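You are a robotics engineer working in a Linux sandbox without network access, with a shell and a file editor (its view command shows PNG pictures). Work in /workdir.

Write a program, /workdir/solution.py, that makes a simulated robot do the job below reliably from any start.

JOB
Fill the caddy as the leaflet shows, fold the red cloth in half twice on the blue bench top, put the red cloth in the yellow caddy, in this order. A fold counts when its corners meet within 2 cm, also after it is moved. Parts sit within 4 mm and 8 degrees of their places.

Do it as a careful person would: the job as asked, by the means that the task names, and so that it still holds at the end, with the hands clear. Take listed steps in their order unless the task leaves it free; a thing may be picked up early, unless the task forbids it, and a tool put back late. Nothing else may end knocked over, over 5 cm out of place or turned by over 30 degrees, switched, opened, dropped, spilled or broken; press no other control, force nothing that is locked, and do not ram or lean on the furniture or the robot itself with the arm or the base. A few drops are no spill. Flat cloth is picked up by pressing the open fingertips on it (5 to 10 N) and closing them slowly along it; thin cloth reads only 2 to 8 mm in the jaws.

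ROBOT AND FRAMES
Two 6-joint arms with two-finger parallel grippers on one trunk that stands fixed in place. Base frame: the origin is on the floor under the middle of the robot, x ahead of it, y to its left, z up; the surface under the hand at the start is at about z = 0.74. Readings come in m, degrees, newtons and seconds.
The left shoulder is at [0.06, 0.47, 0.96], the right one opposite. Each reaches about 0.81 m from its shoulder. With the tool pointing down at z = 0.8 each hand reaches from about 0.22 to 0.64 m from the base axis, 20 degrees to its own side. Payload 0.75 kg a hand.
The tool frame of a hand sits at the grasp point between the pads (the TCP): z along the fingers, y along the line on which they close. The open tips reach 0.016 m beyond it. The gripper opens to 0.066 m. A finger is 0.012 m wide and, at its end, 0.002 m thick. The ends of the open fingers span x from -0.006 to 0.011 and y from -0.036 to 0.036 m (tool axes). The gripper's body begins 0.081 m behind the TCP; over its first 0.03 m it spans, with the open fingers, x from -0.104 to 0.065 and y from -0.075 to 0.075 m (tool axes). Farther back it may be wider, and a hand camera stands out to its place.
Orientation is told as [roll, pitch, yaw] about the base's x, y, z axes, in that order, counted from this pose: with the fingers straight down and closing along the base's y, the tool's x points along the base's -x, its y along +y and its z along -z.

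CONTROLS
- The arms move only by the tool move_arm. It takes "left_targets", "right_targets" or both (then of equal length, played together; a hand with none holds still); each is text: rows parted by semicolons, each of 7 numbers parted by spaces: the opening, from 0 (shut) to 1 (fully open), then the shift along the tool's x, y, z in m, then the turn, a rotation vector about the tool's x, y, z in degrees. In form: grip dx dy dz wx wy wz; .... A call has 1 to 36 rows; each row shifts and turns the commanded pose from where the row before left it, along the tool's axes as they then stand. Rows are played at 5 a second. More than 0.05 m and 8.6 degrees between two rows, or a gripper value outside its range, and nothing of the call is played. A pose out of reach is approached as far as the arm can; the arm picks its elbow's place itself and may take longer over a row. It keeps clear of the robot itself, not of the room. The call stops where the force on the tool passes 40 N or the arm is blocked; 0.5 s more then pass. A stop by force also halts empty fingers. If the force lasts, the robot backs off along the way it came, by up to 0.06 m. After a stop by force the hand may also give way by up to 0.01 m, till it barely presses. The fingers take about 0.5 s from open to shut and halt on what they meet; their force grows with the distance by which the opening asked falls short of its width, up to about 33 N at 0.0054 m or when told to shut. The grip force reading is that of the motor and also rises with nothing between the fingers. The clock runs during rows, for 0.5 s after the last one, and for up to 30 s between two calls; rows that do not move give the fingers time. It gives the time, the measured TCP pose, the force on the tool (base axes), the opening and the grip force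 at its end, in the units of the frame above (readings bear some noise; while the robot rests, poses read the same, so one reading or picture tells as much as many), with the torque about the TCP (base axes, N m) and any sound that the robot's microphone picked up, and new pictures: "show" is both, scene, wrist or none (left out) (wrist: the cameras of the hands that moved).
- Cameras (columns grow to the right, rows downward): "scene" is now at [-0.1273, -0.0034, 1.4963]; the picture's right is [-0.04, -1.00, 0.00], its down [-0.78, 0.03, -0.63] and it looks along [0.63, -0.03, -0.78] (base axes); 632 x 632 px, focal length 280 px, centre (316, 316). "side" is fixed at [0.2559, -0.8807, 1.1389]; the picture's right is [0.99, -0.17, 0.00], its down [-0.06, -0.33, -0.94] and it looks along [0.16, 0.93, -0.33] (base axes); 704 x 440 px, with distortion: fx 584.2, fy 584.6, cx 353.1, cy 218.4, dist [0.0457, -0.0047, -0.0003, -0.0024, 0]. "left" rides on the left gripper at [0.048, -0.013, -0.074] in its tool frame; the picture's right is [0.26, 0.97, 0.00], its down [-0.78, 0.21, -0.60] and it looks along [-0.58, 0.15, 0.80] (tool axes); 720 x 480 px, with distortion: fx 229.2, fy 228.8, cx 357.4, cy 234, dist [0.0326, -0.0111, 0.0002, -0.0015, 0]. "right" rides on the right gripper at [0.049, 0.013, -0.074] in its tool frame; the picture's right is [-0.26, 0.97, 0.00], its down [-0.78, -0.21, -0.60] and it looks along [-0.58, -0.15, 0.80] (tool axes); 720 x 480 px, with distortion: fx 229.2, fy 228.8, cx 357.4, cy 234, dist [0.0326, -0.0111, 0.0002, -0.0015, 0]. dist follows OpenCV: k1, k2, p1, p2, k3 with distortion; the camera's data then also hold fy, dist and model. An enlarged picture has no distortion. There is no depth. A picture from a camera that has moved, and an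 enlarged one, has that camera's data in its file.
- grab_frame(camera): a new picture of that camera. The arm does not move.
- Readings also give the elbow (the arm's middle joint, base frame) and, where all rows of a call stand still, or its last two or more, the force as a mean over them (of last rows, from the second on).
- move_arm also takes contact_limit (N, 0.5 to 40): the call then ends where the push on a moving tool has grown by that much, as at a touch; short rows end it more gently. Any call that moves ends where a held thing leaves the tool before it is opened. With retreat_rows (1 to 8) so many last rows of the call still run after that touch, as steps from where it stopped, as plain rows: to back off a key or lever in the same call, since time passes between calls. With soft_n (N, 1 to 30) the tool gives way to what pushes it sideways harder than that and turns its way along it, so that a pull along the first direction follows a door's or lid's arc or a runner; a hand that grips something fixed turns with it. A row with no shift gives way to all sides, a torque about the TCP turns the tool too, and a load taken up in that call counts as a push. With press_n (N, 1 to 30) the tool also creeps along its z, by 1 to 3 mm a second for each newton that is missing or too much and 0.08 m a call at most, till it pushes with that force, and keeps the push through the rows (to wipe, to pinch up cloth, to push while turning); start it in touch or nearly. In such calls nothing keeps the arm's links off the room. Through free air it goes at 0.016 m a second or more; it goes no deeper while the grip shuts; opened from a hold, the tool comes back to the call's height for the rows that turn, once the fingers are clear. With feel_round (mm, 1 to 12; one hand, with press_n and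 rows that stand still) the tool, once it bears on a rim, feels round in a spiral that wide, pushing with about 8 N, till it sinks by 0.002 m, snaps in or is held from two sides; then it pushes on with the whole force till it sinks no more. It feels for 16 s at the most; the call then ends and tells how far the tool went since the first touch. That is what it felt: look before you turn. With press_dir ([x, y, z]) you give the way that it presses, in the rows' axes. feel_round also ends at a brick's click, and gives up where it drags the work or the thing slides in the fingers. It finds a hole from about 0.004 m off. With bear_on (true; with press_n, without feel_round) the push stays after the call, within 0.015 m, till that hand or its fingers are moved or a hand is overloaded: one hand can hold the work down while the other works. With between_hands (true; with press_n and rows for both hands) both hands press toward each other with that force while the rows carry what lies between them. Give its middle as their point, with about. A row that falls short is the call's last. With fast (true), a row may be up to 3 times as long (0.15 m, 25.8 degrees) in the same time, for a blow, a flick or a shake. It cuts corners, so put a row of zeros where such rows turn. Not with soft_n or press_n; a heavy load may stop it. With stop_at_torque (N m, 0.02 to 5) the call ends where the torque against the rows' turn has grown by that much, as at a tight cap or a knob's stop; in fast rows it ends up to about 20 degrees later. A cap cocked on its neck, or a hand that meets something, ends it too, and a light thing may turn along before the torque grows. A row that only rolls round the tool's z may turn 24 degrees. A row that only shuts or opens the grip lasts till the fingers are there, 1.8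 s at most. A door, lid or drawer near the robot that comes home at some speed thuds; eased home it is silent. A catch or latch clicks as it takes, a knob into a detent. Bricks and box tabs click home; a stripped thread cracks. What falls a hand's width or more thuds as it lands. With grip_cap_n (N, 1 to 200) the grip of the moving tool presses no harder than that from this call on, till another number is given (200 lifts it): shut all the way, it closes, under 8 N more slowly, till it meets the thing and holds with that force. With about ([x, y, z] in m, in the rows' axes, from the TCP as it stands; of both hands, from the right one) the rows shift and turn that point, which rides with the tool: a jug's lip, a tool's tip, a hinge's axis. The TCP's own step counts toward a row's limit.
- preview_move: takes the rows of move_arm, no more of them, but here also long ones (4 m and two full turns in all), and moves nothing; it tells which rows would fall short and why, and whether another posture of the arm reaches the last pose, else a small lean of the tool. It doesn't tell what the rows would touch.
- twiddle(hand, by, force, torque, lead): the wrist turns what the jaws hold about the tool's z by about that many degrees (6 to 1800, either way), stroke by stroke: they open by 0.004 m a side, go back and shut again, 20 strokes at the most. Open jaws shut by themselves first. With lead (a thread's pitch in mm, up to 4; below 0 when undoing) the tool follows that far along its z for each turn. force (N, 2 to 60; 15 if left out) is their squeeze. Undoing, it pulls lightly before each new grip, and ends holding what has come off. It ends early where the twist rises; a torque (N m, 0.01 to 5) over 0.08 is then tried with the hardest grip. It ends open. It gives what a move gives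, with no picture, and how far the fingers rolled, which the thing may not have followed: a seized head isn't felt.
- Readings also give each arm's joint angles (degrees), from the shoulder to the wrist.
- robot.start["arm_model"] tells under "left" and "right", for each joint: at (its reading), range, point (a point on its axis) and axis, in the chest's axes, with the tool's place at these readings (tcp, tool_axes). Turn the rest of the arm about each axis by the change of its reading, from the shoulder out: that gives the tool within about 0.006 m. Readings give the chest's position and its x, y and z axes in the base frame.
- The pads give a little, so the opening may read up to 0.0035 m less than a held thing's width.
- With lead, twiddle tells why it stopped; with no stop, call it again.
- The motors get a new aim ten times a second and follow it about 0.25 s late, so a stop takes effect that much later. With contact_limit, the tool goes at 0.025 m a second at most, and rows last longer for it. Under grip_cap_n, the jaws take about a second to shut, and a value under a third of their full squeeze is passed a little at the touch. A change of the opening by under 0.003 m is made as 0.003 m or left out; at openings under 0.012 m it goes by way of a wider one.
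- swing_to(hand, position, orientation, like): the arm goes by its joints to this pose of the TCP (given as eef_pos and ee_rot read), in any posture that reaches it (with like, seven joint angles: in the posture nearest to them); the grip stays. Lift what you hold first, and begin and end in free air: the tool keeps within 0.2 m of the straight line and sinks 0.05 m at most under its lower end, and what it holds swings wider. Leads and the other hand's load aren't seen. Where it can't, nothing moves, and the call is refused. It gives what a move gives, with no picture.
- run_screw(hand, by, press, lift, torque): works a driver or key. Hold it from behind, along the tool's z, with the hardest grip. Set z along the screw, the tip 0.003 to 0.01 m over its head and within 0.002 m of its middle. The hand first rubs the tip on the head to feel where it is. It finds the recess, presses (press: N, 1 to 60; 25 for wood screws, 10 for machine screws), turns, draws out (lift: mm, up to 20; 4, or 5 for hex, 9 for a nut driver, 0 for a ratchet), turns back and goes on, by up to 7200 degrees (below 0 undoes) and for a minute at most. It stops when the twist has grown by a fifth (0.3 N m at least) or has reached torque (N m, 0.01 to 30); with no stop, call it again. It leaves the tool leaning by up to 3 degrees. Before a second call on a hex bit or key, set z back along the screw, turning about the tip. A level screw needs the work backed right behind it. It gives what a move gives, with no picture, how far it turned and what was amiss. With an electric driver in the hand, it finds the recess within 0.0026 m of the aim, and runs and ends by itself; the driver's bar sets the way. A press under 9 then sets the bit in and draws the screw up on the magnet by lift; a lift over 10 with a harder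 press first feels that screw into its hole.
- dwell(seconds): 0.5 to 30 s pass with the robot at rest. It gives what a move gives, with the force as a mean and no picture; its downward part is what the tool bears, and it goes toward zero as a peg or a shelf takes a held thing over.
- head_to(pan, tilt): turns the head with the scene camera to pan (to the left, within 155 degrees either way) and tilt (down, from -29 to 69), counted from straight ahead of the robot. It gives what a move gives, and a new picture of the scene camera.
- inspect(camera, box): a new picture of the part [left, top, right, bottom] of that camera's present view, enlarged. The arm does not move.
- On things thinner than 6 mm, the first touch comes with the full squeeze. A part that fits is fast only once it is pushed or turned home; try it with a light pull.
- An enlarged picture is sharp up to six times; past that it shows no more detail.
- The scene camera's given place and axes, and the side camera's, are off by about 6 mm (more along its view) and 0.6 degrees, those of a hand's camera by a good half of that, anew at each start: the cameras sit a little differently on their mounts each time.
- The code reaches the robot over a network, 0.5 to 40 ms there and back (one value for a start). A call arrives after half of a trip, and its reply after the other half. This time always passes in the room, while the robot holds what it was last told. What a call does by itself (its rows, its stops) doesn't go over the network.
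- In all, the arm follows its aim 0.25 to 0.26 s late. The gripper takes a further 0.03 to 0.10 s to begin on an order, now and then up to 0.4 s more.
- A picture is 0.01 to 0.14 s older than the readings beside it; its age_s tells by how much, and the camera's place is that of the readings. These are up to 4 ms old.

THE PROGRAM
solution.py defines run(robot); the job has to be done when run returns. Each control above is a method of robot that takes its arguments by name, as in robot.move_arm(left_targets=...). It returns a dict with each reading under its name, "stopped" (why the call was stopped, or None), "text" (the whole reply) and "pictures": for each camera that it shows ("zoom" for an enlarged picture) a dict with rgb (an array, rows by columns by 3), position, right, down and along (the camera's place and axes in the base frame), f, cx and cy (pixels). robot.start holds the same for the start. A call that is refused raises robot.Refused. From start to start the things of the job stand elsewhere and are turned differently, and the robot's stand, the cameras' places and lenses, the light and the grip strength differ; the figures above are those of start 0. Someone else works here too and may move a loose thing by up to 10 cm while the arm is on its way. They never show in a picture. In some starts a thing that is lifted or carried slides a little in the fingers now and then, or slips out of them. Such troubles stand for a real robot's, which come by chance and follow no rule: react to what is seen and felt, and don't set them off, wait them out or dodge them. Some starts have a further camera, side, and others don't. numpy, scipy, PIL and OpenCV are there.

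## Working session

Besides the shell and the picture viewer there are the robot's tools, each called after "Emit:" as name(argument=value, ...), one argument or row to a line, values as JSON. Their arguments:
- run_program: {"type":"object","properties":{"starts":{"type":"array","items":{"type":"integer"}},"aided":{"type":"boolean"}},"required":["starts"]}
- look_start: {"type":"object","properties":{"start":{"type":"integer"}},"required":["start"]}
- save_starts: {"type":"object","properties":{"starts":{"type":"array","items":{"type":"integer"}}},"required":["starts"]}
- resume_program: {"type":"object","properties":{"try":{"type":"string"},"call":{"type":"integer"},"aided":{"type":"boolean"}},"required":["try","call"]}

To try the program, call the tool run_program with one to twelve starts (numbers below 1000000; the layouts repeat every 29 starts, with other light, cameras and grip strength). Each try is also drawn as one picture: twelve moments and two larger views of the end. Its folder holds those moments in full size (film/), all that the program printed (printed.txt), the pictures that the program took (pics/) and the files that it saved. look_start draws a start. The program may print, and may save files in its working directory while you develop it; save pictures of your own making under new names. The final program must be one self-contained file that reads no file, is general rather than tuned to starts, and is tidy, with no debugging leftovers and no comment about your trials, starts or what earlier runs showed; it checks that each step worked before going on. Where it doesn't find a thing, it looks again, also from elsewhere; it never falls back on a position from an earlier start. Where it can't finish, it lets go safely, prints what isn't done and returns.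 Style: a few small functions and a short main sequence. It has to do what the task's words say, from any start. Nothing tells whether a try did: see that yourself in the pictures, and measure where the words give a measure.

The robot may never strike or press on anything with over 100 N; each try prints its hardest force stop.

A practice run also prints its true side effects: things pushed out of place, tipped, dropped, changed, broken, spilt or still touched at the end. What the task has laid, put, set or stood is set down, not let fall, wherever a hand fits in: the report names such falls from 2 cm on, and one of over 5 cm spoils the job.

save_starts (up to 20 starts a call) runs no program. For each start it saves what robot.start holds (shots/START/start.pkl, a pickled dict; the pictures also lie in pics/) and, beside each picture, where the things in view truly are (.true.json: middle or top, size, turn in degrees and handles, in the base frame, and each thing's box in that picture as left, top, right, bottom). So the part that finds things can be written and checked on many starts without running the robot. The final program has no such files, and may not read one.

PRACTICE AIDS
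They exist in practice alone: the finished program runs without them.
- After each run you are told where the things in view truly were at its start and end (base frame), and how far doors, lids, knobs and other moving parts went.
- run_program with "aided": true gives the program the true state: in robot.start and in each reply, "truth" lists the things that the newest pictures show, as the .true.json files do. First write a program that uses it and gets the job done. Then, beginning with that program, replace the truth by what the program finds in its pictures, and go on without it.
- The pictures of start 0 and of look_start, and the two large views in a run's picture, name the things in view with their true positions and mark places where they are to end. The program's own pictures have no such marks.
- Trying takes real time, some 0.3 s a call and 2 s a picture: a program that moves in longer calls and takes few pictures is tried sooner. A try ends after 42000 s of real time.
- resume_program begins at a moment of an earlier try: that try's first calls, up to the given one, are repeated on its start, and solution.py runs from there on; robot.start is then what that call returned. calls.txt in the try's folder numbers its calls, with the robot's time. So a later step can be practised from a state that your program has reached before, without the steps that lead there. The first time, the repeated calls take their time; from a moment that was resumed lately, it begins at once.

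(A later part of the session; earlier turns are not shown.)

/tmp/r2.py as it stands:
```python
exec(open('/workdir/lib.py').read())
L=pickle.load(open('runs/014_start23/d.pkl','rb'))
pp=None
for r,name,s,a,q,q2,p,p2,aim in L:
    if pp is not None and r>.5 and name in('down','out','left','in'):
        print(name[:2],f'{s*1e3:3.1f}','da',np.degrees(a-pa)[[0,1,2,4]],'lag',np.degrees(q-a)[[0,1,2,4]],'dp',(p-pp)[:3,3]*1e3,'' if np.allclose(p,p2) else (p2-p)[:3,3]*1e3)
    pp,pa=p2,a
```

```bash
cd /workdir; cat src/t_cloth.py src/s_cloth.py src/q_cloth.py src/r2.py; cat mk.sh
```

```text
def carried(aim,start,end):
    """an aim moved as a pose moves from start to end"""
    return frame(end[:3,:3]@start[:3,:3].T@aim[:3,:3],aim[:3,3]+end[:3,3]-start[:3,3])
def firm(cell,arms):
    for x in (.07,.09,.055,.12):
        weak=[a for a in arms if a.reading('gripper_force')<14]
        if not weak: break
        was=[(a.reading('finger_gap'),a.reading('gripper_force')) for a in weak]
        squeeze(cell,{a:[(a.aim,x+a.reading('finger_gap')/.066-.05),(a.aim,0)] for a in weak}); print('FIRM',x,was,[(a.reading('finger_gap'),a.reading('gripper_force')) for a in weak])
def scoop3(cell,a,o,E,u,w0=.055,h=.0065,clear=.005,n=6,cap=22,end=.012):
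    yaw=heading(u)-np.pi/2; side=1
    if np.cos(yaw-a.bearing(E))<0: yaw+=np.pi; side=-1
    I=E+u*(w0-clear); I[2]=BENCH+h
    def pose(w,t):
        r=min(np.arcsin(min(1,h/w)),rad(cap))
        return tip_pose(I-(u*np.cos(r)+UP*np.sin(r))*w/2+UP*.008*np.sin(t),yaw,t,r*side)
    t=next(t for t in rad(np.arange(0,45,1)) if max(a.stretch(pose(w,t)) for w in (w0,end))<.58); print('tilt',np.degrees(t))
    P=pose(w0,t); hover(a,P,o); a.jaws(w0/.066); light=a.press(P,n); say(a,'press',P); a.look(); pushed=a.aim
    ws=np.linspace(w0,end,int((w0-end)/.0035)+1)[1:]
    for part in np.array_split(ws,2):
        squeeze(cell,{a:[(shifted(carried(pushed,P,pose(w,t)),-UP*.0002*(i%2)),w/.066) for i,w in enumerate(part)]}); say(a,'closing',pose(part[-1],t)); a.look()
    Q=pose(end,t); L=carried(light,P,Q)
    squeeze(cell,{a:[(blend(a.aim,L,.5),end/.066),(blend(a.aim,L,.7),0),(blend(a.aim,L,.7),0)]}); firm(cell,[a]); squeeze(cell,{a:[(L,0)]})
    say(a,'shut',Q); a.look(); return yaw,t,side
def across(cell,a,o,C,u,d=.024,n=6):
    yaw=heading(u); side=1
    if np.cos(yaw-a.bearing(C))<0: yaw+=np.pi; side=-1
    t=next(t for t in rad(np.arange(0,45,1)) if a.stretch(tip_pose(C+u*d,yaw,t))<.58); print('tilt',np.degrees(t))
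    P=tip_pose(C+u*d+UP*.008*np.sin(t),yaw,t); hover(a,P,o); light=a.press(P,n); say(a,'press',P); a.look(); pushed=a.aim
    for part in np.array_split(np.linspace(1,.22,13)[1:],2):
        squeeze(cell,{a:[(shifted(pushed,-UP*.0002*(i%2)),x) for i,x in enumerate(part)]}); say(a,'closing',P); a.look()
    squeeze(cell,{a:[(blend(a.aim,light,.5),.22),(blend(a.aim,light,.7),0),(blend(a.aim,light,.7),0)]}); firm(cell,[a]); squeeze(cell,{a:[(light,0)]})
    say(a,'shut',P); a.look(); return yaw,t,side
def hang_test(cell,o,arm='left',which=0,top=.25,flip=1,lean=35,how='scoop',**k):
    a=getattr(cell,arm); c=corners_of(o); c[:,2]=BENCH; C=c[which]; u=unit(unit(c[which-1]-C)+unit(c[which-3]-C))
    if how=='scoop': yaw,t,side=scoop3(cell,a,o,C,u,**k)
    else: yaw,t,side=across(cell,a,o,C,u,**k)
    p=tip(a); p[2]=BENCH; print('corner-tip',((own(cell)-tip(a))*1e3).round().tolist())
    def at(s,z,lean=0): return eased(a,about_tip(tip_pose(p+u*s+UP*z,yaw),np.cross(u,UP)*rad(lean)))
    a.move(at(0,.03,15),step=.02); cloth(cell,'lift')
    a.move(at(.01,.09,15),at(.04,.15,15),step=.02); cloth(cell,'lift2')
    a.move(at(.07,top),step=.02); cloth(cell,'hang'); rel(cell,'hang'); print(tip(a),a.reading('finger_gap'))
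    s0,w=(-.02,1) if flip else (.24,-1)
    a.move(at(s0,top),step=.02); a.move(at(s0+w*.02,.19),at(s0+w*.08,.15,-w*lean*.4),step=.015); cloth(cell,'drag')
    a.move(at(s0+w*.14,.1,-w*lean*.8),at(s0+w*.19,.05,-w*lean),at(s0+w*.23,.014,-w*lean),step=.015); cloth(cell,'laid'); rel(cell,'laid')
    a.jaws(.2,.35,.35); a.move(at(s0+w*.26,.04,-w*lean),at(s0+w*.27,.14),step=.02); a.park(); cloth(cell,'in'); rel(cell,'in')
def scoop4(cell,a,E,u,w0=.046,h=.005,clear=.005,n=5,cap=14,end=.012,pics=0):
    yaw=heading(u)-np.pi/2; side=1
    if np.cos(yaw-a.bearing(E))<0: yaw+=np.pi; side=-1
    I=E+u*(w0-clear); I[2]=BENCH+h
    def pose(w,t):
        r=min(np.arcsin(min(1,h/w)),rad(cap))
        return tip_pose(I-(u*np.cos(r)+UP*np.sin(r))*w/2+UP*.008*np.sin(t),yaw,t,r*side)
    t=next(t for t in rad(np.arange(0,45,1)) if max(a.stretch(pose(w,t)) for w in (w0,end))<.575)
    P=pose(w0,t); a.grip=w0/.066; a.move(shifted(P,UP*.03)); light=a.press(P,n); pushed=a.aim; e=[(gap(P,a.hand())*U).round(1)[:3].tolist(),a.reading('force')]
    ws=np.linspace(w0,end,int((w0-end)/.0035)+1)[1:]
    for part in np.array_split(ws,2):
        squeeze(cell,{a:[(shifted(carried(pushed,P,pose(w,t)),-UP*.0002*(i%2)),w/.066) for i,w in enumerate(part)]}); e+=[(gap(pose(part[-1],t),a.hand())*U).round(1)[:3].tolist(),a.reading('force')]
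        if pics: a.look()
    Q=pose(end,t); L=carried(light,P,Q); half=blend(a.aim,L,.5)
    squeeze(cell,{a:[(half,end/.066),(half,0),(half,0)]}); firm(cell,[a]); squeeze(cell,{a:[(L,0)]})
    print('SCOOP h',h,'n',n,'tilt',round(np.degrees(t)),'gap',a.reading('finger_gap'),a.reading('gripper_force'),e,(gap(Q,a.hand())*U).round(1)[:3])
    return Q
def series(cell,o,trials):
    R=cell.right
    for i,(dy,k) in enumerate(trials):
        M,X,Y=strip(o); E=edge(o,M+Y*dy,-X); E[2]=BENCH
        hover(R,tip_pose(E+X*.02,heading(Y),rad(20)),o if i==0 else None)
        try:
            Q=scoop4(cell,R,E,X,**k); R.move(eased(R,shifted(Q,UP*.02)),step=.01); R.look()
            R.move(eased(R,shifted(Q,UP*.003-X*.008)),step=.01)
        except Trouble as t: print(t); R.stopped=False
        squeeze(cell,{R:[(R.aim,x) for x in (.3,.5,.7,.8,.8)]}); R.move(eased(R,shifted(R.hand(),UP*.05-X*.01)),step=.02); R.park(); o=see(cell)
def hang2(cell,o,inset=.02,top=.25,flip=1,lean=35,**k):
    a=cell.left; M,X,Y=strip(o); c=corners_of(o); c[:,2]=BENCH; E=edge(o,c[0]+X*inset-Y*.03,Y); E[2]=BENCH
    hover(a,tip_pose(E-Y*.02,heading(X)),o); Q=scoop4(cell,a,E,-Y,pics=1,**k); a.look(); cloth(cell,'shut',False)
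    p=tip(a); p[2]=BENCH; print('corner-tip',((own(cell)-tip(a))*1e3).round().tolist()); u=unit(.14*X-.16*Y); yaw=heading(X)
    def at(s,z,lean=0,turned=1): return eased(a,about_tip(tip_pose(p+u*s+UP*z,yaw+rad(41)*turned),np.cross(u,UP)*rad(lean)))
    a.move(at(0,.03,10,0),step=.02); cloth(cell,'lift'); a.look()
    a.move(at(.01,.09,10,.4),at(.04,.15,10,.8),step=.02); cloth(cell,'lift2')
    a.move(at(.09,top),step=.02); cloth(cell,'hang'); rel(cell,'hang'); print(tip(a),a.reading('finger_gap'))
    s0,w=(.03,1) if flip else (.26,-1)
    a.move(at(s0,top),step=.02); a.move(at(s0+w*.02,.19),at(s0+w*.08,.15,-w*lean*.4),step=.015); cloth(cell,'drag')
    a.move(at(s0+w*.14,.1,-w*lean*.8),at(s0+w*.19,.05,-w*lean),at(s0+w*.23,.014,-w*lean),step=.015); cloth(cell,'laid'); rel(cell,'laid')
    a.jaws(.2,.3,.3); a.move(at(s0+w*.26,.04,-w*lean),at(s0+w*.27,.14),step=.02); a.park(); cloth(cell,'in'); rel(cell,'in')
def drag_in(cell,o,op=.5,keep=.5,clear=.005,roll=3,n=6,where=0,over=.045,end=.085,lean=25):
    L,R=cell.arms; M,X,Y=strip(o); hx=heading(X); E=edge(o,M+X*where,-Y); E[2]=BENCH; C=cell.caddy
    t=next(t for t in rad(np.arange(0,45,1)) if R.stretch(tip_pose(E+Y*.03,hx,t,rad(roll)))<.58); print('tiltR',np.degrees(t))
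    hover(R,tip_pose(E+Y*.02,hx,t),o); P=scoop_at(cell,R,E,hx,t,op,roll,clear,n,keep=keep); R.look(); a=tip(R); a[2]=BENCH; cloth(cell,'shut',False); rel(cell,'shut')
    way=-C[:3,1]; mid=apply(C,[-.028,0,0]); yaw=heading(way)+np.pi/2
    cell.cbox=np.array([[.25,.2,.74],[.55,-.5,.74],[.55,.2,.74],[.25,-.5,.74]])
    def at(s,z,lean=0): return eased(R,tip_pose(mid+way*s+UP*z,yaw,0,rad(lean)))
    R.move(eased(R,tip_pose(a+UP*.015,hx,t)),step=.01); R.move(at(-.2,.015,10),at(-.15,over,15),step=.015); cloth(cell,'before'); rel(cell,'before')
    R.move(at(-.07,over,15),step=.015); cloth(cell,'on'); rel(cell,'on')
    R.move(at(0,.025,20),step=.015); cloth(cell,'half'); rel(cell,'half')
    R.move(at(end,.016,lean),step=.015); cloth(cell,'laid'); rel(cell,'laid')
    R.jaws(.2,.3,.3); R.move(at(end+.012,.04,lean),at(end,.16,0),step=.02); R.park(); cloth(cell,'in'); rel(cell,'in')
    print('in caddy',(apply(inv(C),own(cell))*1e3).round().tolist())
def corner_pinch(cell,o,w0=.055,n=14,inx=.018,iny=.02,h=0,still=0,diag=0,arm='left',top=.25,flip=1,lean=35):
    a=getattr(cell,arm); M,X,Y=strip(o); c=corners_of(o); C=c[0].copy(); C[2]=BENCH; u=turn(UP*rad(diag))@-Y; yaw=heading(u)+np.pi/2
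    O=C+X*inx-Y*iny; r=np.arcsin(h/w0)
    P=tip_pose(O+u*w0/2+UP*(h/2 if h else .005),yaw,0,-r); hover(a,P,o); a.jaws(w0/.066); light=a.press(P,n); say(a,'press',P); a.look(); pushed=a.aim
    ws=np.linspace(w0,.013,13)[1:]
    for part in np.array_split(ws,3):
        squeeze(cell,{a:[(shifted(pushed,-u*still*(w0-w)/2-UP*.0002*(i%2)),w/.066) for i,w in enumerate(part)]}); say(a,'closing',P); a.look(); cloth(cell,'',False)
    d=-u*still*(w0-.013)/2; light=shifted(light,d); half=blend(a.aim,light,.5)
    squeeze(cell,{a:[(half,.19),(half,0),(half,0)]}); firm(cell,[a]); squeeze(cell,{a:[(light,0)]}); say(a,'shut',P); a.look()
    p=tip(a); p[2]=BENCH; print('corner-tip',((own(cell)-tip(a))*1e3).round().tolist()); u=unit(.14*X-.16*Y)
    def at(s,z,lean=0,turned=1): return eased(a,about_tip(tip_pose(p+u*s+UP*z,yaw+rad(41-diag)*turned),np.cross(u,UP)*rad(lean)))
    a.move(at(0,.035,10,0),step=.02); cloth(cell,'lift'); a.look()
    if own(cell)[3,2]<BENCH+.008: return print('bottom lost')
    a.move(at(.01,.09,10,.4),at(.04,.15,10,.8),step=.02); cloth(cell,'lift2')
    a.move(at(.09,top),step=.02); cloth(cell,'hang'); rel(cell,'hang'); print(tip(a),a.reading('finger_gap'))
    s0,w=(.03,1) if flip else (.26,-1)
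    a.move(at(s0,top),step=.02); a.move(at(s0+w*.02,.19),at(s0+w*.08,.15,-w*lean*.4),step=.015); cloth(cell,'drag')
    a.move(at(s0+w*.14,.1,-w*lean*.8),at(s0+w*.19,.05,-w*lean),at(s0+w*.23,.014,-w*lean),step=.015); cloth(cell,'laid'); rel(cell,'laid')
    a.jaws(.2,.3,.3); a.move(at(s0+w*.26,.04,-w*lean),at(s0+w*.27,.14),step=.02); a.park(); cloth(cell,'in'); rel(cell,'in')
def bite(cell,a,o,O,u,w0=.06,h=.0055,n=14,cap=28,end=.012,pics=1,look=True,count=13):
    """the outer fingertip stands at O, the inner one drags the stack toward it"""
    yaw=heading(u)-np.pi/2; side=1
    if np.cos(yaw-a.bearing(O))<0: yaw+=np.pi; side=-1
    O=np.r_[O[:2],BENCH]
    def pose(w,t):
        r=min(np.arcsin(min(1,h/w)),rad(cap))
        return tip_pose(O+(u*np.cos(r)+UP*np.sin(r))*w/2+UP*.008*np.sin(t),yaw,t,r*side)
    t=next(t for t in rad(np.arange(0,45,1)) if max(a.stretch(pose(w,t)) for w in (w0,end))<.575); P=pose(w0,t)
    if look: hover(a,P,o)
    a.jaws(w0/.066); light=a.press(P,n); say(a,'press',P); pushed=a.aim
    def show(tag,w):
        if pics: a.look()
        else: cell.scene(cell.cbox)
        c=own(cell)-O; print('B',tag,'gap',a.reading('finger_gap'),a.reading('gripper_force'),(gap(pose(w,t),a.hand())*U).round(1)[:3],a.reading('force'),(c@np.c_[np.cross(u,UP),u,UP]*1e3).round().astype(int).tolist())
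    show('press',w0)
    ws=np.r_[np.linspace(w0,.026,count-4)[1:],np.geomspace(.026,end,5)[1:]]
    for part in np.array_split(ws,3):
        squeeze(cell,{a:[(shifted(carried(pushed,P,pose(w,t)),-UP*.0002*(i%2)),w/.066) for i,w in enumerate(part)]}); show('closing',part[-1])
    Q=pose(.008,t); light=carried(light,P,Q); half=blend(carried(pushed,P,Q),light,.4)
    squeeze(cell,{a:[(half,0),(half,0)]}); firm(cell,[a]); squeeze(cell,{a:[(light,0)]}); show('shut',.008)
    return Q
def lift_lay(cell,a,P,u,d,top=.25,flip=1,lean=35,skew=.6,L=.225):
    p=tip(a); p[2]=BENCH; ax=np.cross(UP,d); T=P@TIP
    flat=turn(np.cross(u,UP)*np.pi/2)@tip_pose(p,heading(P[:,1])-np.pi/2)[:3,:3]
    H=turn(ax*np.pi/2)@flat; V=turn(UP*np.arctan2(np.cross(u,d)[2],u@d))@tip_pose(p,heading(P[:,1])-np.pi/2)[:3,:3]
    H=blend(frame(V),frame(H),skew)
    def at(s,z,lean=0,w=1): return eased(a,frame(turn(-ax*rad(lean))@blend(frame(T[:3,:3]),H,w)[:3,:3],p+d*s+UP*z)@inv(TIP))
    a.move(at(0,.035,10,0),step=.02); c=cloth(cell,'lift'); a.look(); print('corner-tip',((c-tip(a))*1e3).round().tolist())
    a.move(at(.01,.09,10,.4),at(.04,.15,10,.8),step=.02); cloth(cell,'lift2')
    a.move(at(.09,top),step=.02); cloth(cell,'hang'); rel(cell,'hang'); print(tip(a),a.reading('finger_gap'))
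    s0,w=(.03,1) if flip else (.26,-1)
    a.move(at(s0,top),step=.02); a.move(at(s0+w*.02,L-.035),at(s0+w*.08,L*.67,-w*lean*.4),step=.015); cloth(cell,'drag')
    a.move(at(s0+w*.14,L*.45,-w*lean*.8),at(s0+w*.19,.05,-w*lean),at(s0+w*.23,.014,-w*lean),step=.015); cloth(cell,'laid'); rel(cell,'laid')
    a.jaws(.2,.3,.3); a.move(at(s0+w*.26,.04,-w*lean),at(s0+w*.27,.14),step=.02); a.park(); cloth(cell,'in'); rel(cell,'in')
def pick(cell,o,corner=3,toward=0,inset=.022,clear=.004,arm='left',lay={},**k):
    """bite the edge from a corner toward another"""
    a=getattr(cell,arm); c=corners_of(o); c[:,2]=BENCH; M,X,Y=strip(o); t=max((X,-X,Y,-Y),key=lambda v:v@(c[toward]-c[corner]))
    u=np.cross(UP,t); u*=np.sign(u@(M-c[corner])); E=edge(o,c[corner]+t*inset+u*.03,-u)
    P=bite(cell,a,o,E-u*clear,u,**k); lift_lay(cell,a,P,u,unit((c[corner-2]-E)*[1,1,0]),**lay)
EX,EY=np.eye(3)[:2]
def intool(cell,arm,tag=''): print(tag,'corners in tool',(apply(inv(arm.hand()@TIP),own(cell))*1e3).round().astype(int).tolist(),arm.reading('finger_gap'),arm.reading('gripper_force'))
def to_edge(cell,o,brink,over=.04,x=.45,n=4):
    L=cell.left; M,X,Y=strip(o); E=edge(o,M,Y); E[2]=BENCH; inset=.062
    P=tip_pose(E-Y*inset+UP*.005,heading(Y)); hover(L,P,o)
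    L.press(P,n); Q=tip_pose((x,brink+over-inset,BENCH+.005),np.pi/2)
    L.move(shifted(Q,-EY*.08),Q,step=.015); say(L,'end',Q); cloth(cell,'end')
    cell.play({L:[(shifted(L.aim,UP*.02),1),(shifted(L.aim,UP*.04),1)]}); L.move(L.raised(Q,.1))
def face_grip(cell,x,brink,roll=48,psi=60,out=.015):
    L=cell.left; across=tip_pose((0,0,0),rad(psi),0,-rad(roll))[:3,1]*-1; f=along(rad(psi-90))
    def pose(back,z,w): return tip_pose(np.array([x,brink+out,BENCH+z])-f*back+across*w/2,rad(psi),0,-rad(roll))
    L.carry(pose(.05,.06,.066)); L.move(pose(.05,-.03,.066),step=.02); L.look(); L.move(pose(0,-.03,.066),step=.015); L.settle(pose(0,-.03,.066)); say(L,'under',pose(0,-.03,.066)); L.look()
    ws=np.linspace(.066,.016,9)[1:]; zs=np.linspace(-.03,.002,9)[1:]
    squeeze(cell,{L:list(zip(L.aims([pose(0,z,w) for z,w in zip(zs,ws)]),ws/.066))}); L.look()
    squeeze(cell,{L:[(L.aim,0),(L.aim,0)]}); firm(cell,[L]); say(L,'shut'); L.look(); cloth(cell,'shut'); intool(cell,L)
def raise_it(cell,at=(.38,.05,1.08),lean=22):
    L=cell.left; p=tip(L); T=L.hand()@TIP
    H=tip_pose(p+[0,-.09,.25],rad(30),rad(15))@TIP
    L.move(*[frame(blend(T,H,w)[:3,:3],p+[.4*y,-y,z])@inv(TIP) for y,z,w in ((0,.04,.1),(.02,.1,.4),(.05,.18,.8),(.09,.27,1))],step=.02)
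    cloth(cell,'hang'); intool(cell,L)
    cell.cbox=np.array(at)+np.array([[0,.15,.08],[0,-.25,-.26],[.05,0,.1]])
    P=tip_pose(at,-np.pi/2,rad(lean)); L.carry(P); L.settle(P); cloth(cell,'shown'); intool(cell,L)
def hand_over(cell,lean=70,apart=.038,spin=180,slope=38):
    L,R=cell.arms; A=turn(EX*rad(slope))@np.c_[-EY,np.cross(-UP,-EY),-UP]; g=tip(L)+A[:,0]*apart
    P=tip_pose(g,np.pi/2,rad(lean)); P=P@TIP@frame(turn(UP*rad(spin)))@inv(TIP)
    R.swing(P@frame(origin=(0,0,-.1))); R.jaws(1); R.move(P@frame(origin=(0,0,-.04))); R.look(); R.move(P,step=.015); R.settle(P); say(R,'there',P); R.look(); cloth(cell,'there')
    squeeze(cell,{R:[(R.aim,x) for x in (.8,.6,.4,.2,0,0)]}); firm(cell,[R]); say(R,'shut',P); R.look(); cloth(cell,'both'); intool(cell,L)
    hold=inv(frame(A,tip(R)))@R.hand()
    squeeze(cell,{L:[(L.aim,x) for x in (.2,.4,.6)]}); L.move(L.hand()@frame(origin=(0,0,-.05)),step=.015); L.move(shifted(L.hand(),EY*.12)); cloth(cell,'let go'); R.move(about_tip(R.hand(),-EX*rad(28))); L.park(); cloth(cell,'handed'); rel(cell,'handed')
    intool(cell,R); return hold
def lay_in(cell,hold,L=.165,roll=42,off=.008):
    R=cell.right; C=cell.caddy; cell.cbox=caddy_corners(C,.05)+UP*.04
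    def at(s,z,r):
        way=C[:3,1]*w; a=C[:3,0]*side; mid=apply(C,[-.028,0,FLOOR])-a*off
        return eased(R,frame(turn(np.cross(UP,way)*rad(r))@np.c_[a,np.cross(-UP,a),-UP],mid+way*s+UP*z)@hold)
    opts=[]
    for w,side in itertools.product((1,-1),(1,-1)):
        try: q=np.degrees([R.posture(at(*k)) for k in ((-.07,L+.14,15),(-.06,L,18),(.078,.014,roll))]); print(w,side,q.round().tolist()); opts.append((np.abs(q[:,5]).max()+np.abs(q[:,4]).max(),w,side))
        except Trouble as t: print(w,side,t)
    _,w,side=min(opts)
    R.carry(at(-.07,L+.14,15)); R.move(at(-.07,L+.03,15),step=.02); cloth(cell,'over'); print((apply(inv(C),TRUTH['red cloth']['corners'])*1e3).round().tolist())
    R.move(at(-.06,L,18),at(-.02,L*.88,25),step=.015); cloth(cell,'touch')
    R.move(at(.025,L*.66,32),at(.06,L*.35,38),step=.015); cloth(cell,'half')
    P=at(.078,.014,roll); R.move(P,step=.015); say(R,'laid',P); cloth(cell,'laid'); rel(cell,'laid'); R.look()
    squeeze(cell,{R:[(R.aim,.2),(R.aim,.3)]}); P=R.hand(); R.move(P@frame(origin=(0,0,-.05)),R.raised(P@frame(origin=(0,0,-.06)),.1),step=.015); R.park(); cloth(cell,'in'); rel(cell,'in')
    print('in caddy',(apply(inv(C),own(cell))*1e3).round().tolist())
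def edge_test(cell,o,a=.028,**k):
    brink=apply(cell.G,[.4,.005+.615,.74])[1]; L=cell.left
    cell.lenses['scene']=View(cell.call('head_to',pan=30,tilt=50)['pictures']['scene']); cell.cbox=np.array([[.3,.72,.7],[.55,.35,.74],[.45,.6,1.0],[.3,.35,.74]])
    to_edge(cell,o,brink); cloth(cell,'slid'); rel(cell,'slid')
    face_grip(cell,own(cell)[:,0].min()+a,brink); raise_it(cell); hold=hand_over(cell)
    cell.lenses['scene']=View(cell.call('head_to',pan=0,tilt=50)['pictures']['scene']); lay_in(cell,hold,**k)
@guarded
def run(robot):
    cell,kw=again(robot); cell.cbox=np.array([[.22,.48,.74],[.55,.1,.74],[.45,.4,.95],[.22,.1,.9]])
    globals()[kw.pop('f')](cell,see(cell),**kw)
#!/bin/bash
cd /workdir; cat src/a_base.py src/b_view.py src/b_item.py src/c_arm.py $(for f in "$@"; do echo src/$f.py; done) > solution.py; python3 -m py_compile solution.py; date
```

```bash
cd /workdir; cat src/b_view.py src/b_item.py
```

```text
# ---------------------------------------------------------------- pictures

class View:
    """A picture with its camera's pose and lens."""

    def __init__(self, picture):
        axes = np.c_[picture["right"], picture["down"], picture["along"]]
        self.rgb = cv2.GaussianBlur(picture["rgb"].astype(np.float32), (0, 0), 0.8)
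        self.told = frame(Rotation.from_matrix(axes).as_matrix(), picture["position"])
        self.pose = self.told
        self.focal = np.array([picture["f"], picture.get("fy", picture["f"])])
        self.centre = np.array([picture["cx"], picture["cy"]]) - 0.5
        self.dist = np.array(picture.get("dist", np.zeros(5)), float)

    def pixel(self, points, pose=None):
        """Where points of the base frame show; those behind the camera fall outside."""
        local = apply(inv(self.pose if pose is None else pose), points)
        x, y = (np.clip(local[..., i] / np.maximum(local[..., 2], 1e-4), -2.2, 2.2) for i in (0, 1))
        k1, k2, p1, p2, k3 = self.dist
        r = np.minimum(x * x + y * y, 4)
        return self.centre + self.focal * np.stack(
            [x * k + 2 * p1 * x * y + p2 * (r + 2 * x * x), y * k + p1 * (r + 2 * y * y) + 2 * p2 * x * y], -1)

    def on_plane(self, pixels, height):
        """The points at a given height that show at pixels of an undistorted picture."""
        flat = (pixels - self.centre) / self.focal
        rays = np.insert(flat, 2, 1, axis=-1) @ self.pose[:3, :3].T
        return self.pose[:3, 3] + rays * (height - self.pose[2, 3]) / rays[..., 2:]

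    def outline(self, mask, height):
        """The outline of the mask's largest patch, taken to lie at a given height."""
        mask = cv2.morphologyEx(mask.astype(np.uint8), cv2.MORPH_CLOSE, np.ones((3, 3)))
        patches = cv2.findContours(mask, cv2.RETR_EXTERNAL, cv2.CHAIN_APPROX_NONE)[0]
        if not patches:
            raise Trouble("nothing of that colour is in view")
        return self.on_plane(max(patches, key=cv2.contourArea)[:, 0], height)

    def box(self, points):
        """The part of the picture that holds the points."""
        pixels, size = self.pixel(points), np.array(self.rgb.shape[1::-1])
        low, high = np.clip(pixels.min(0), 0, size), np.clip(pixels.max(0), 0, size)
        half = size / 2 * np.clip(((high - low) / size).max(), 1 / 6, 1)
        middle = np.clip((low + high) / 2, half, size - half)
        return [int(round(v)) for v in np.r_[middle - half, middle + half]]


def sample(image, pixels):
    pixels = pixels.astype(np.float32)
    return cv2.remap(image, pixels[..., 0], pixels[..., 1], cv2.INTER_LINEAR, borderValue=(np.nan,) * 4)


def yellowness(rgb):
    """From 0.2 to 0.6 on the caddy, about 0 on wood and white, below 0 on the bench."""
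    red, green, blue = np.moveaxis(rgb, -1, 0)
    return (green - blue - np.abs(red - green)) / (rgb.max(-1) + 10)


def middles(ends):
    """Middle and outward normal of short edges given by the pixels of their two ends."""
    return ends.mean(0), unit((ends[1] - ends[0])[..., ::-1] * [-1, 1])


def fit_edges(project, strength, spread, reaches):
    """Fit a model's edges to a picture.

    project(x) gives the edges' ends in pixels, strength(pixels) the step across them along
    rows of pixels; spread is the prior's deviation of x. Gives x, its information matrix and
    which edges were met.
    """
    x, prior = np.zeros(len(spread)), np.diag(1 / np.square(spread))
    for reach in reaches:
        middle, normal = middles(project(x))
        steps = np.arange(-reach - 2, reach + 2.1, 0.5)
        step = np.nan_to_num(strength(middle[:, None] + steps[:, None] * normal[:, None]))
        peaks = (step[:, 1:-1] > 1) & (step[:, 1:-1] >= np.maximum(step[:, :-2], step[:, 2:]))
        steps, seen = steps[2:-2], peaks.any(1)
        best = np.argmax(peaks * (step * np.exp(-0.5 * (steps / reach) ** 2))[:, 1:-1], 1) + 1
        before, peak, after = (step[np.arange(len(step)), best + i] for i in (-1, 0, 1))
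        fine = 0.25 * np.clip((before - after) / np.minimum(before - 2 * peak + after, -1e-6), -2, 2)
        found = middle + (steps[best] + fine)[:, None] * normal
        for scale in reach / np.array([3, 3, 5, 5]):
            miss, slope = slopes(lambda y: ((project(y).mean(0) - found) * normal).sum(1), x)
            weight = seen / (2 * scale * (1 + (miss / scale) ** 2)) ** 2
            information = slope.T @ (slope * weight[:, None])
            x = x - np.linalg.solve(information + prior, slope.T @ (weight * miss) + prior @ x)
    return x, information, seen & (np.abs(miss) < reaches[-1] / 3)


# ---------------------------------------------------------------- the caddy

def caddy_edges(eye):
    """Short edges on the caddy's outline and round its holes, seen from a point; all in the caddy's frame.

    The yellow lies to their left. Also tells which of them are rims of plain holes.
    """
    corners = [(-0.13, -0.124), (0.07, -0.124), (0.13, -0.124), (0.13, 0.124), (0.07, 0.124), (-0.13, 0.124)]
    edges = []
    for a, b in itertools.pairwise(np.insert(corners + corners[:1], 2, 0, axis=1)):
        height = 0 if np.cross(eye - a, b - a)[2] > 0 else RIM if min(a[0], b[0]) > 0 else WALL
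        shares = np.arange(0.0035, norm(b - a), 0.007)
        edges += [(a + unit(b - a) * share + UP * height, unit(b - a), False) for share in shares]
    for (x, y, radius), angle in itertools.product(HOLES.values(), rad(np.arange(0, 360, 12))):
        plain = radius < 0.015
        edges.append(([x, y, RIM] + along(angle) * (radius if plain else 0.0227), along(angle - np.pi / 2), plain))
    points, ways, plain = map(np.array, zip(*edges))
    return points + 0.0005 * np.array([-1, 1])[:, None, None] * ways, plain


def best_overlap(view, poses):
    """Of many similar poses of the caddy, the one whose edges lie best on the picture's."""
    edges, plain = caddy_edges(apply(inv(poses[len(poses) // 2]), view.pose[:3, 3]))
    score = cv2.GaussianBlur(np.clip(yellowness(view.rgb), 0, 0.2), (0, 0), 2)
    middle, normal = middles(view.pixel(apply_each(poses, edges[:, ~plain])))
    return poses[np.argmax(np.nansum(sample(score, middle - 3 * normal) - sample(score, middle + 3 * normal), 1))]


def fit_caddy(view, caddy, spread=(0.01, 0.04), reaches=(24, 14, 8, 5, 3, 3)):
    """The camera pose from which the caddy looks as it does, its information, and the edges met."""
    edges, plain = caddy_edges(apply(inv(caddy), view.pose[:3, 3]))
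    edges = apply(caddy, edges)

    def strength(pixels):
        rows = sample(view.rgb, pixels)
        wide = np.pad(rows, ((0, 0), (8, 3), (0, 0)), "edge")
        yellow, red = yellowness(wide), wide[..., 0] + 1
        inner = np.minimum(yellow[:, :-15], yellow[:, 5:-10])
        fall = np.where(plain[:, None], 1 - red[:, 15:] / red[:, 5:-10], inner - yellow[:, 15:])
        return norm(rows[:, :-4] - rows[:, 4:], axis=2) / 12 * np.clip(fall / 0.08 - 1, 0, 1) * (inner > 0.06)

    x, information, met = max((fit_edges(lambda x: view.pixel(edges, view.pose @ nudge(x)), strength, np.repeat(spread, 3),
                                         reaches[first:]) for first in range(len(reaches) - 2)), key=lambda fit: fit[2].sum())
    return view.pose @ nudge(x), information, met


def find_caddy(view):
    """Search a scene picture for the caddy: its pose, and how many of its edges were met."""
    outline = view.outline(yellowness(view.rgb) > 0.17, BENCH + 0.015)
    (x, y), _, angle = cv2.minAreaRect(outline[:, :2].astype(np.float32))
    shifts, fits = np.arange(-0.021, 0.022, 0.003), []
    for quarter in (0, 90, 180, 270):
        caddy = best_overlap(view, np.array([
            frame(turn(UP * rad(angle + quarter + off)), (x + dx, y + dy, BENCH))
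            for off in (-3, -1.5, 0, 1.5, 3) for dx in shifts for dy in shifts]))
        pose, _, met = fit_caddy(view, caddy, (0.02, 0.03), (8, 5, 3, 3))
        fits.append((view.pose @ inv(pose) @ caddy, met.sum()))
    return max(fits, key=lambda fit: fit[1])


def levelled(pose):
    """The same pose, flat on the bench."""
    return frame(turn(UP * heading(pose[:, 0])), (pose[0, 3], pose[1, 3], BENCH))


# ---------------------------------------------------------------- the cloth

def redness(rgb):
    """About 0.6 on the cloth; below 0.2 on the bench, the caddy and wood."""
    red, green, blue = np.moveaxis(rgb, -1, 0)
    return (red - green - np.abs(green - blue)) / (red + 20)


def cloth_outline(view, height=BENCH + 0.002):
    return view.outline(redness(view.rgb) > 0.2, height)


def corners_of(outline):
    """An outline's four corners: near left, near right, far right, far left."""
    angle = rad((cv2.minAreaRect(outline[:, :2].astype(np.float32))[2] + 45) % 90 - 45)
    return np.array([outline[np.argmax(outline @ along(angle + way))] for way in rad([135, 225, 315, 45])])


def fit_outline(view, outline, spread=(0.008, 0.015), reaches=(24, 12, 6, 4)):
    """The camera pose from which the cloth's outline looks as it does, its information, and the edges met."""
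    red, edges = redness(view.rgb), np.stack([outline[:-12:8], outline[12::8]])

    def strength(pixels):
        rows = sample(red, pixels)
        return (rows[:, :-4] - rows[:, 4:]) / 0.1 * (sample(view.rgb.max(2), pixels)[:, 4:] > 70)

    x, information, met = fit_edges(lambda x: view.pixel(edges, view.pose @ nudge(x)),
                                    strength, np.repeat(spread, 3), reaches)
    return view.pose @ nudge(x), information, met


# ---------------------------------------------------------------- the parts

Part = collections.namedtuple("Part", "name cap body height radius shoulder cap_radius cap_foot grip label")
BOTTLE = (0.085, 0.0177, 0.06, 0.0135, 0.07, 0.087, 0.053)
PEN = (0.125, 0.0067, 0.1, 0.0077, 0.1, 0.114, None)
PARTS = [*(Part(colour, colour, "white", *BOTTLE) for colour in ("purple", "blue", "green", "red")),
         Part("spirit", "black", "black", 0.089, 0.0124, 0.062, 0.0095, 0.072, 0.089, 0.038),
         Part("thermometer", "orange", "grey", *PEN), Part("marker", "black", "black", *PEN)]

PALETTE = [                         # how things show, in shade and in gloss
    ("bench", 130, 155, 180), ("bench", 158, 176, 200), ("white", 215, 215, 215), ("grey", 115, 120, 132),
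    ("black", 55, 52, 56), ("black", 85, 84, 90), ("yellow", 200, 175, 50), ("yellow", 235, 225, 150),
    ("yellow", 160, 130, 30), ("orange", 225, 135, 50), ("orange", 230, 160, 95), ("purple", 170, 88, 208),
    ("blue", 70, 125, 215), ("blue", 105, 155, 230), ("green", 80, 187, 117), ("red", 217, 86, 85),
    ("red", 225, 135, 133)]


def colours(view):
    """For each pixel, the name of the nearest colour of the palette; the bench sets the white balance."""
    def tone(rgb):
        return np.log(np.asarray(rgb) + 12) @ [[1.6, 0, 0.15], [-1.6, 1, 0.15], [0, -1, 0.15]]

    ahead = view.on_plane(np.indices(view.rgb.shape[:2])[::-1].transpose(1, 2, 0), BENCH)[..., 0]
    bench = view.rgb[(view.rgb[..., 2] > 1.1 * view.rgb[..., 0] + 5) & (ahead > 0.25) & (ahead < 0.85)]
    gains = PALETTE[0][1:] / np.median(bench, 0) if len(bench) else np.ones(3)
    tones = tone(view.rgb * np.sqrt(gains * gains.mean()))
    return np.array([name for name, *_ in PALETTE])[np.argmin([norm(tones - tone(rgb), axis=2) for _, *rgb in PALETTE], 0)]


def coverage(view, mask, poses, heights, widths):
    """For each pose of a part, the share of points at these heights and sideways offsets that fall on the mask."""
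    feet, axes = poses[:, None, :3, 3], poses[:, None, :3, 2]
    sides = unit(np.cross(axes, feet - view.pose[:3, 3]))
    height, width = np.array(list(itertools.product(heights, widths))).T[..., None]
    return np.nan_to_num(sample(mask.astype(np.float32), view.pixel(feet + axes * height + sides * width))).mean(1)


def likeness(view, masks, part, poses):
    """For each pose, how well the colours on and round the part's cap and body fit, from 0 to 1."""
    def share(which, heights, widths):
        return coverage(view, masks[which], poses, heights, widths)

    cap, body = np.linspace(part.cap_foot, part.height, 4), np.linspace(part.height - 0.08, part.cap_foot - 0.025, 5)
    inside, outside = np.array([-0.7, 0, 0.7]), np.array([-1, 1])
    return (share(0, cap, inside * part.cap_radius) * (0.4 + 0.6 * share(1, body, inside * part.radius))
            * (1 - share(0, cap, outside * (part.cap_radius + 0.004)))
            * (1 - share(0, [part.height + 1.5 * part.cap_radius + 0.004], inside * part.cap_radius) / 2)
            * (1 - share(1, body, outside * (part.radius + 0.004))))


def find_part(view, part):
    """The likeliest poses of a part that stands or lies in a picture, best first."""
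    tones = colours(view)
    masks, found = (tones == part.cap, tones == part.body), []
    pixels = np.argwhere(masks[0][::2, ::2])[:, ::-1] * 2
    for axes in [np.eye(3)] + [turn(UP * yaw) @ turn([0, np.pi / 2, 0]) for yaw in rad(np.arange(0, 360, 10))]:
        reach = axes[:, 2] * (part.cap_foot + part.height) / 2
        feet = view.on_plane(pixels, BENCH + 0.002 + max(reach[2], part.radius)) - reach
        feet = feet[(feet[:, 0] > 0.17) & (feet[:, 0] < 0.8)][:30000]
        if len(feet):
            poses = np.tile(frame(axes), (len(feet), 1, 1))
            poses[:, :3, 3] = feet
            scores = likeness(view, masks, part, poses) * (1 if axes[2, 2] > 0.5 else 0.5)
            for _ in range(3):
                found.append((scores.max(), poses[scores.argmax()]))
                scores = scores * (norm(feet - feet[scores.argmax()], axis=1) > 0.03)
    return [(score, pose) for score, pose in sorted(found, key=lambda fit: -fit[0])[:4] if score > 0.15]


def part_edges(part, eye):
    """Short edges on a part's outline and under its cap, seen from a point; all in the part's frame."""
    facing, edges = heading(eye), []
    for radius, low, high in ((part.radius, 0.001, part.shoulder), (part.cap_radius, part.cap_foot, part.height - 0.001)):
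        half = np.arccos(min(radius / norm(eye[:2]), 1))
        for side, z in itertools.product((-half, half), np.arange(low + 0.002, high - 0.002, 0.002)):
            edges.append([along(facing + side) * radius + UP * (z + end) for end in (0, 0.0005)])
        rims = [(low, eye[2] > 0 or low > 0.001)] + [(high, eye[2] < high)] * (low > 0.001)
        for z, near in rims:
            for angle in np.linspace(-half, half, 20) if near else np.linspace(half, 2 * np.pi - half, 28):
                edges.append([along(facing + angle + end) * radius + UP * z for end in (-0.02, 0.02)])
    return np.transpose(edges, (1, 0, 2))


def contrast(before, after):
    """Over 1 where two colours differ clearly."""
    return norm(before - after, axis=-1) / (0.0125 * (before + after).mean(-1) + 2)


def fit_part(view, part, pose, spread):
    """A part's pose (origin at its foot) fitted to a picture, and the share of its edges that were met.

    The spread bounds the shift of its top and its lean from the given pose.
    """
    edges = part_edges(part, apply(inv(pose), view.pose[:3, 3])) - UP * part.height
    smooth, blurred = (cv2.GaussianBlur(view.rgb, (0, 0), sigma) for sigma in (1, 2.5))
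    steps = np.random.default_rng(0).uniform(-1, 1, (3000, 6)) * np.r_[spread, 0]
    tops = pose @ frame(origin=UP * part.height) @ np.array([nudge(step) for step in steps])
    middle, normal = middles(view.pixel(apply_each(tops, edges[:, ::2])))
    scores = np.nansum(np.minimum(contrast(sample(blurred, middle + 2 * normal), sample(blurred, middle - 2 * normal)), 6), 1)

    def strength(pixels):
        rows = sample(smooth, pixels)
        return np.log2(1 + contrast(rows[:, :-4], rows[:, 4:]))

    fits = []
    for top in tops[np.argsort(-scores)[:6]]:
        x, _, met = fit_edges(lambda x: view.pixel(apply(top @ nudge(np.r_[x, 0]), edges)), strength,
                              np.array(spread) / 2, (10, 6, 4, 3, 3))
        fits.append((top @ nudge(np.r_[x, 0]) @ frame(origin=-UP * part.height), met.mean()))
    return max(fits, key=lambda fit: fit[1])


def label_heading(view, part, foot):
    """The way that a standing bottle's label faces, or None if it is hidden."""
    angles = heading(view.pose[:3, 3] - foot) + rad(np.arange(-70, 71))
    ring = foot + np.array([along(angle) for angle in angles]) * part.radius
    rows = UP * np.linspace(-0.0025, 0.0025, 6)[:, None, None]
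    band, plain = (sample(view.rgb.min(2), view.pixel(ring + rows + UP * z)) for z in (part.label, 0.0635))
    printed = np.nan_to_num(np.abs(band - plain.mean(0)).max(0))
    level = max(0.5 * np.percentile(printed, 92), 30)
    ways = angles[70] + rad(np.arange(-135, 136))
    scores = (np.abs(ways[:, None] - angles) <= rad(65)) @ np.clip(printed / level - 1, -0.5, 0.5)
    return ways[scores > scores.max() - 0.01].mean() if scores.max() > 6 else None
```

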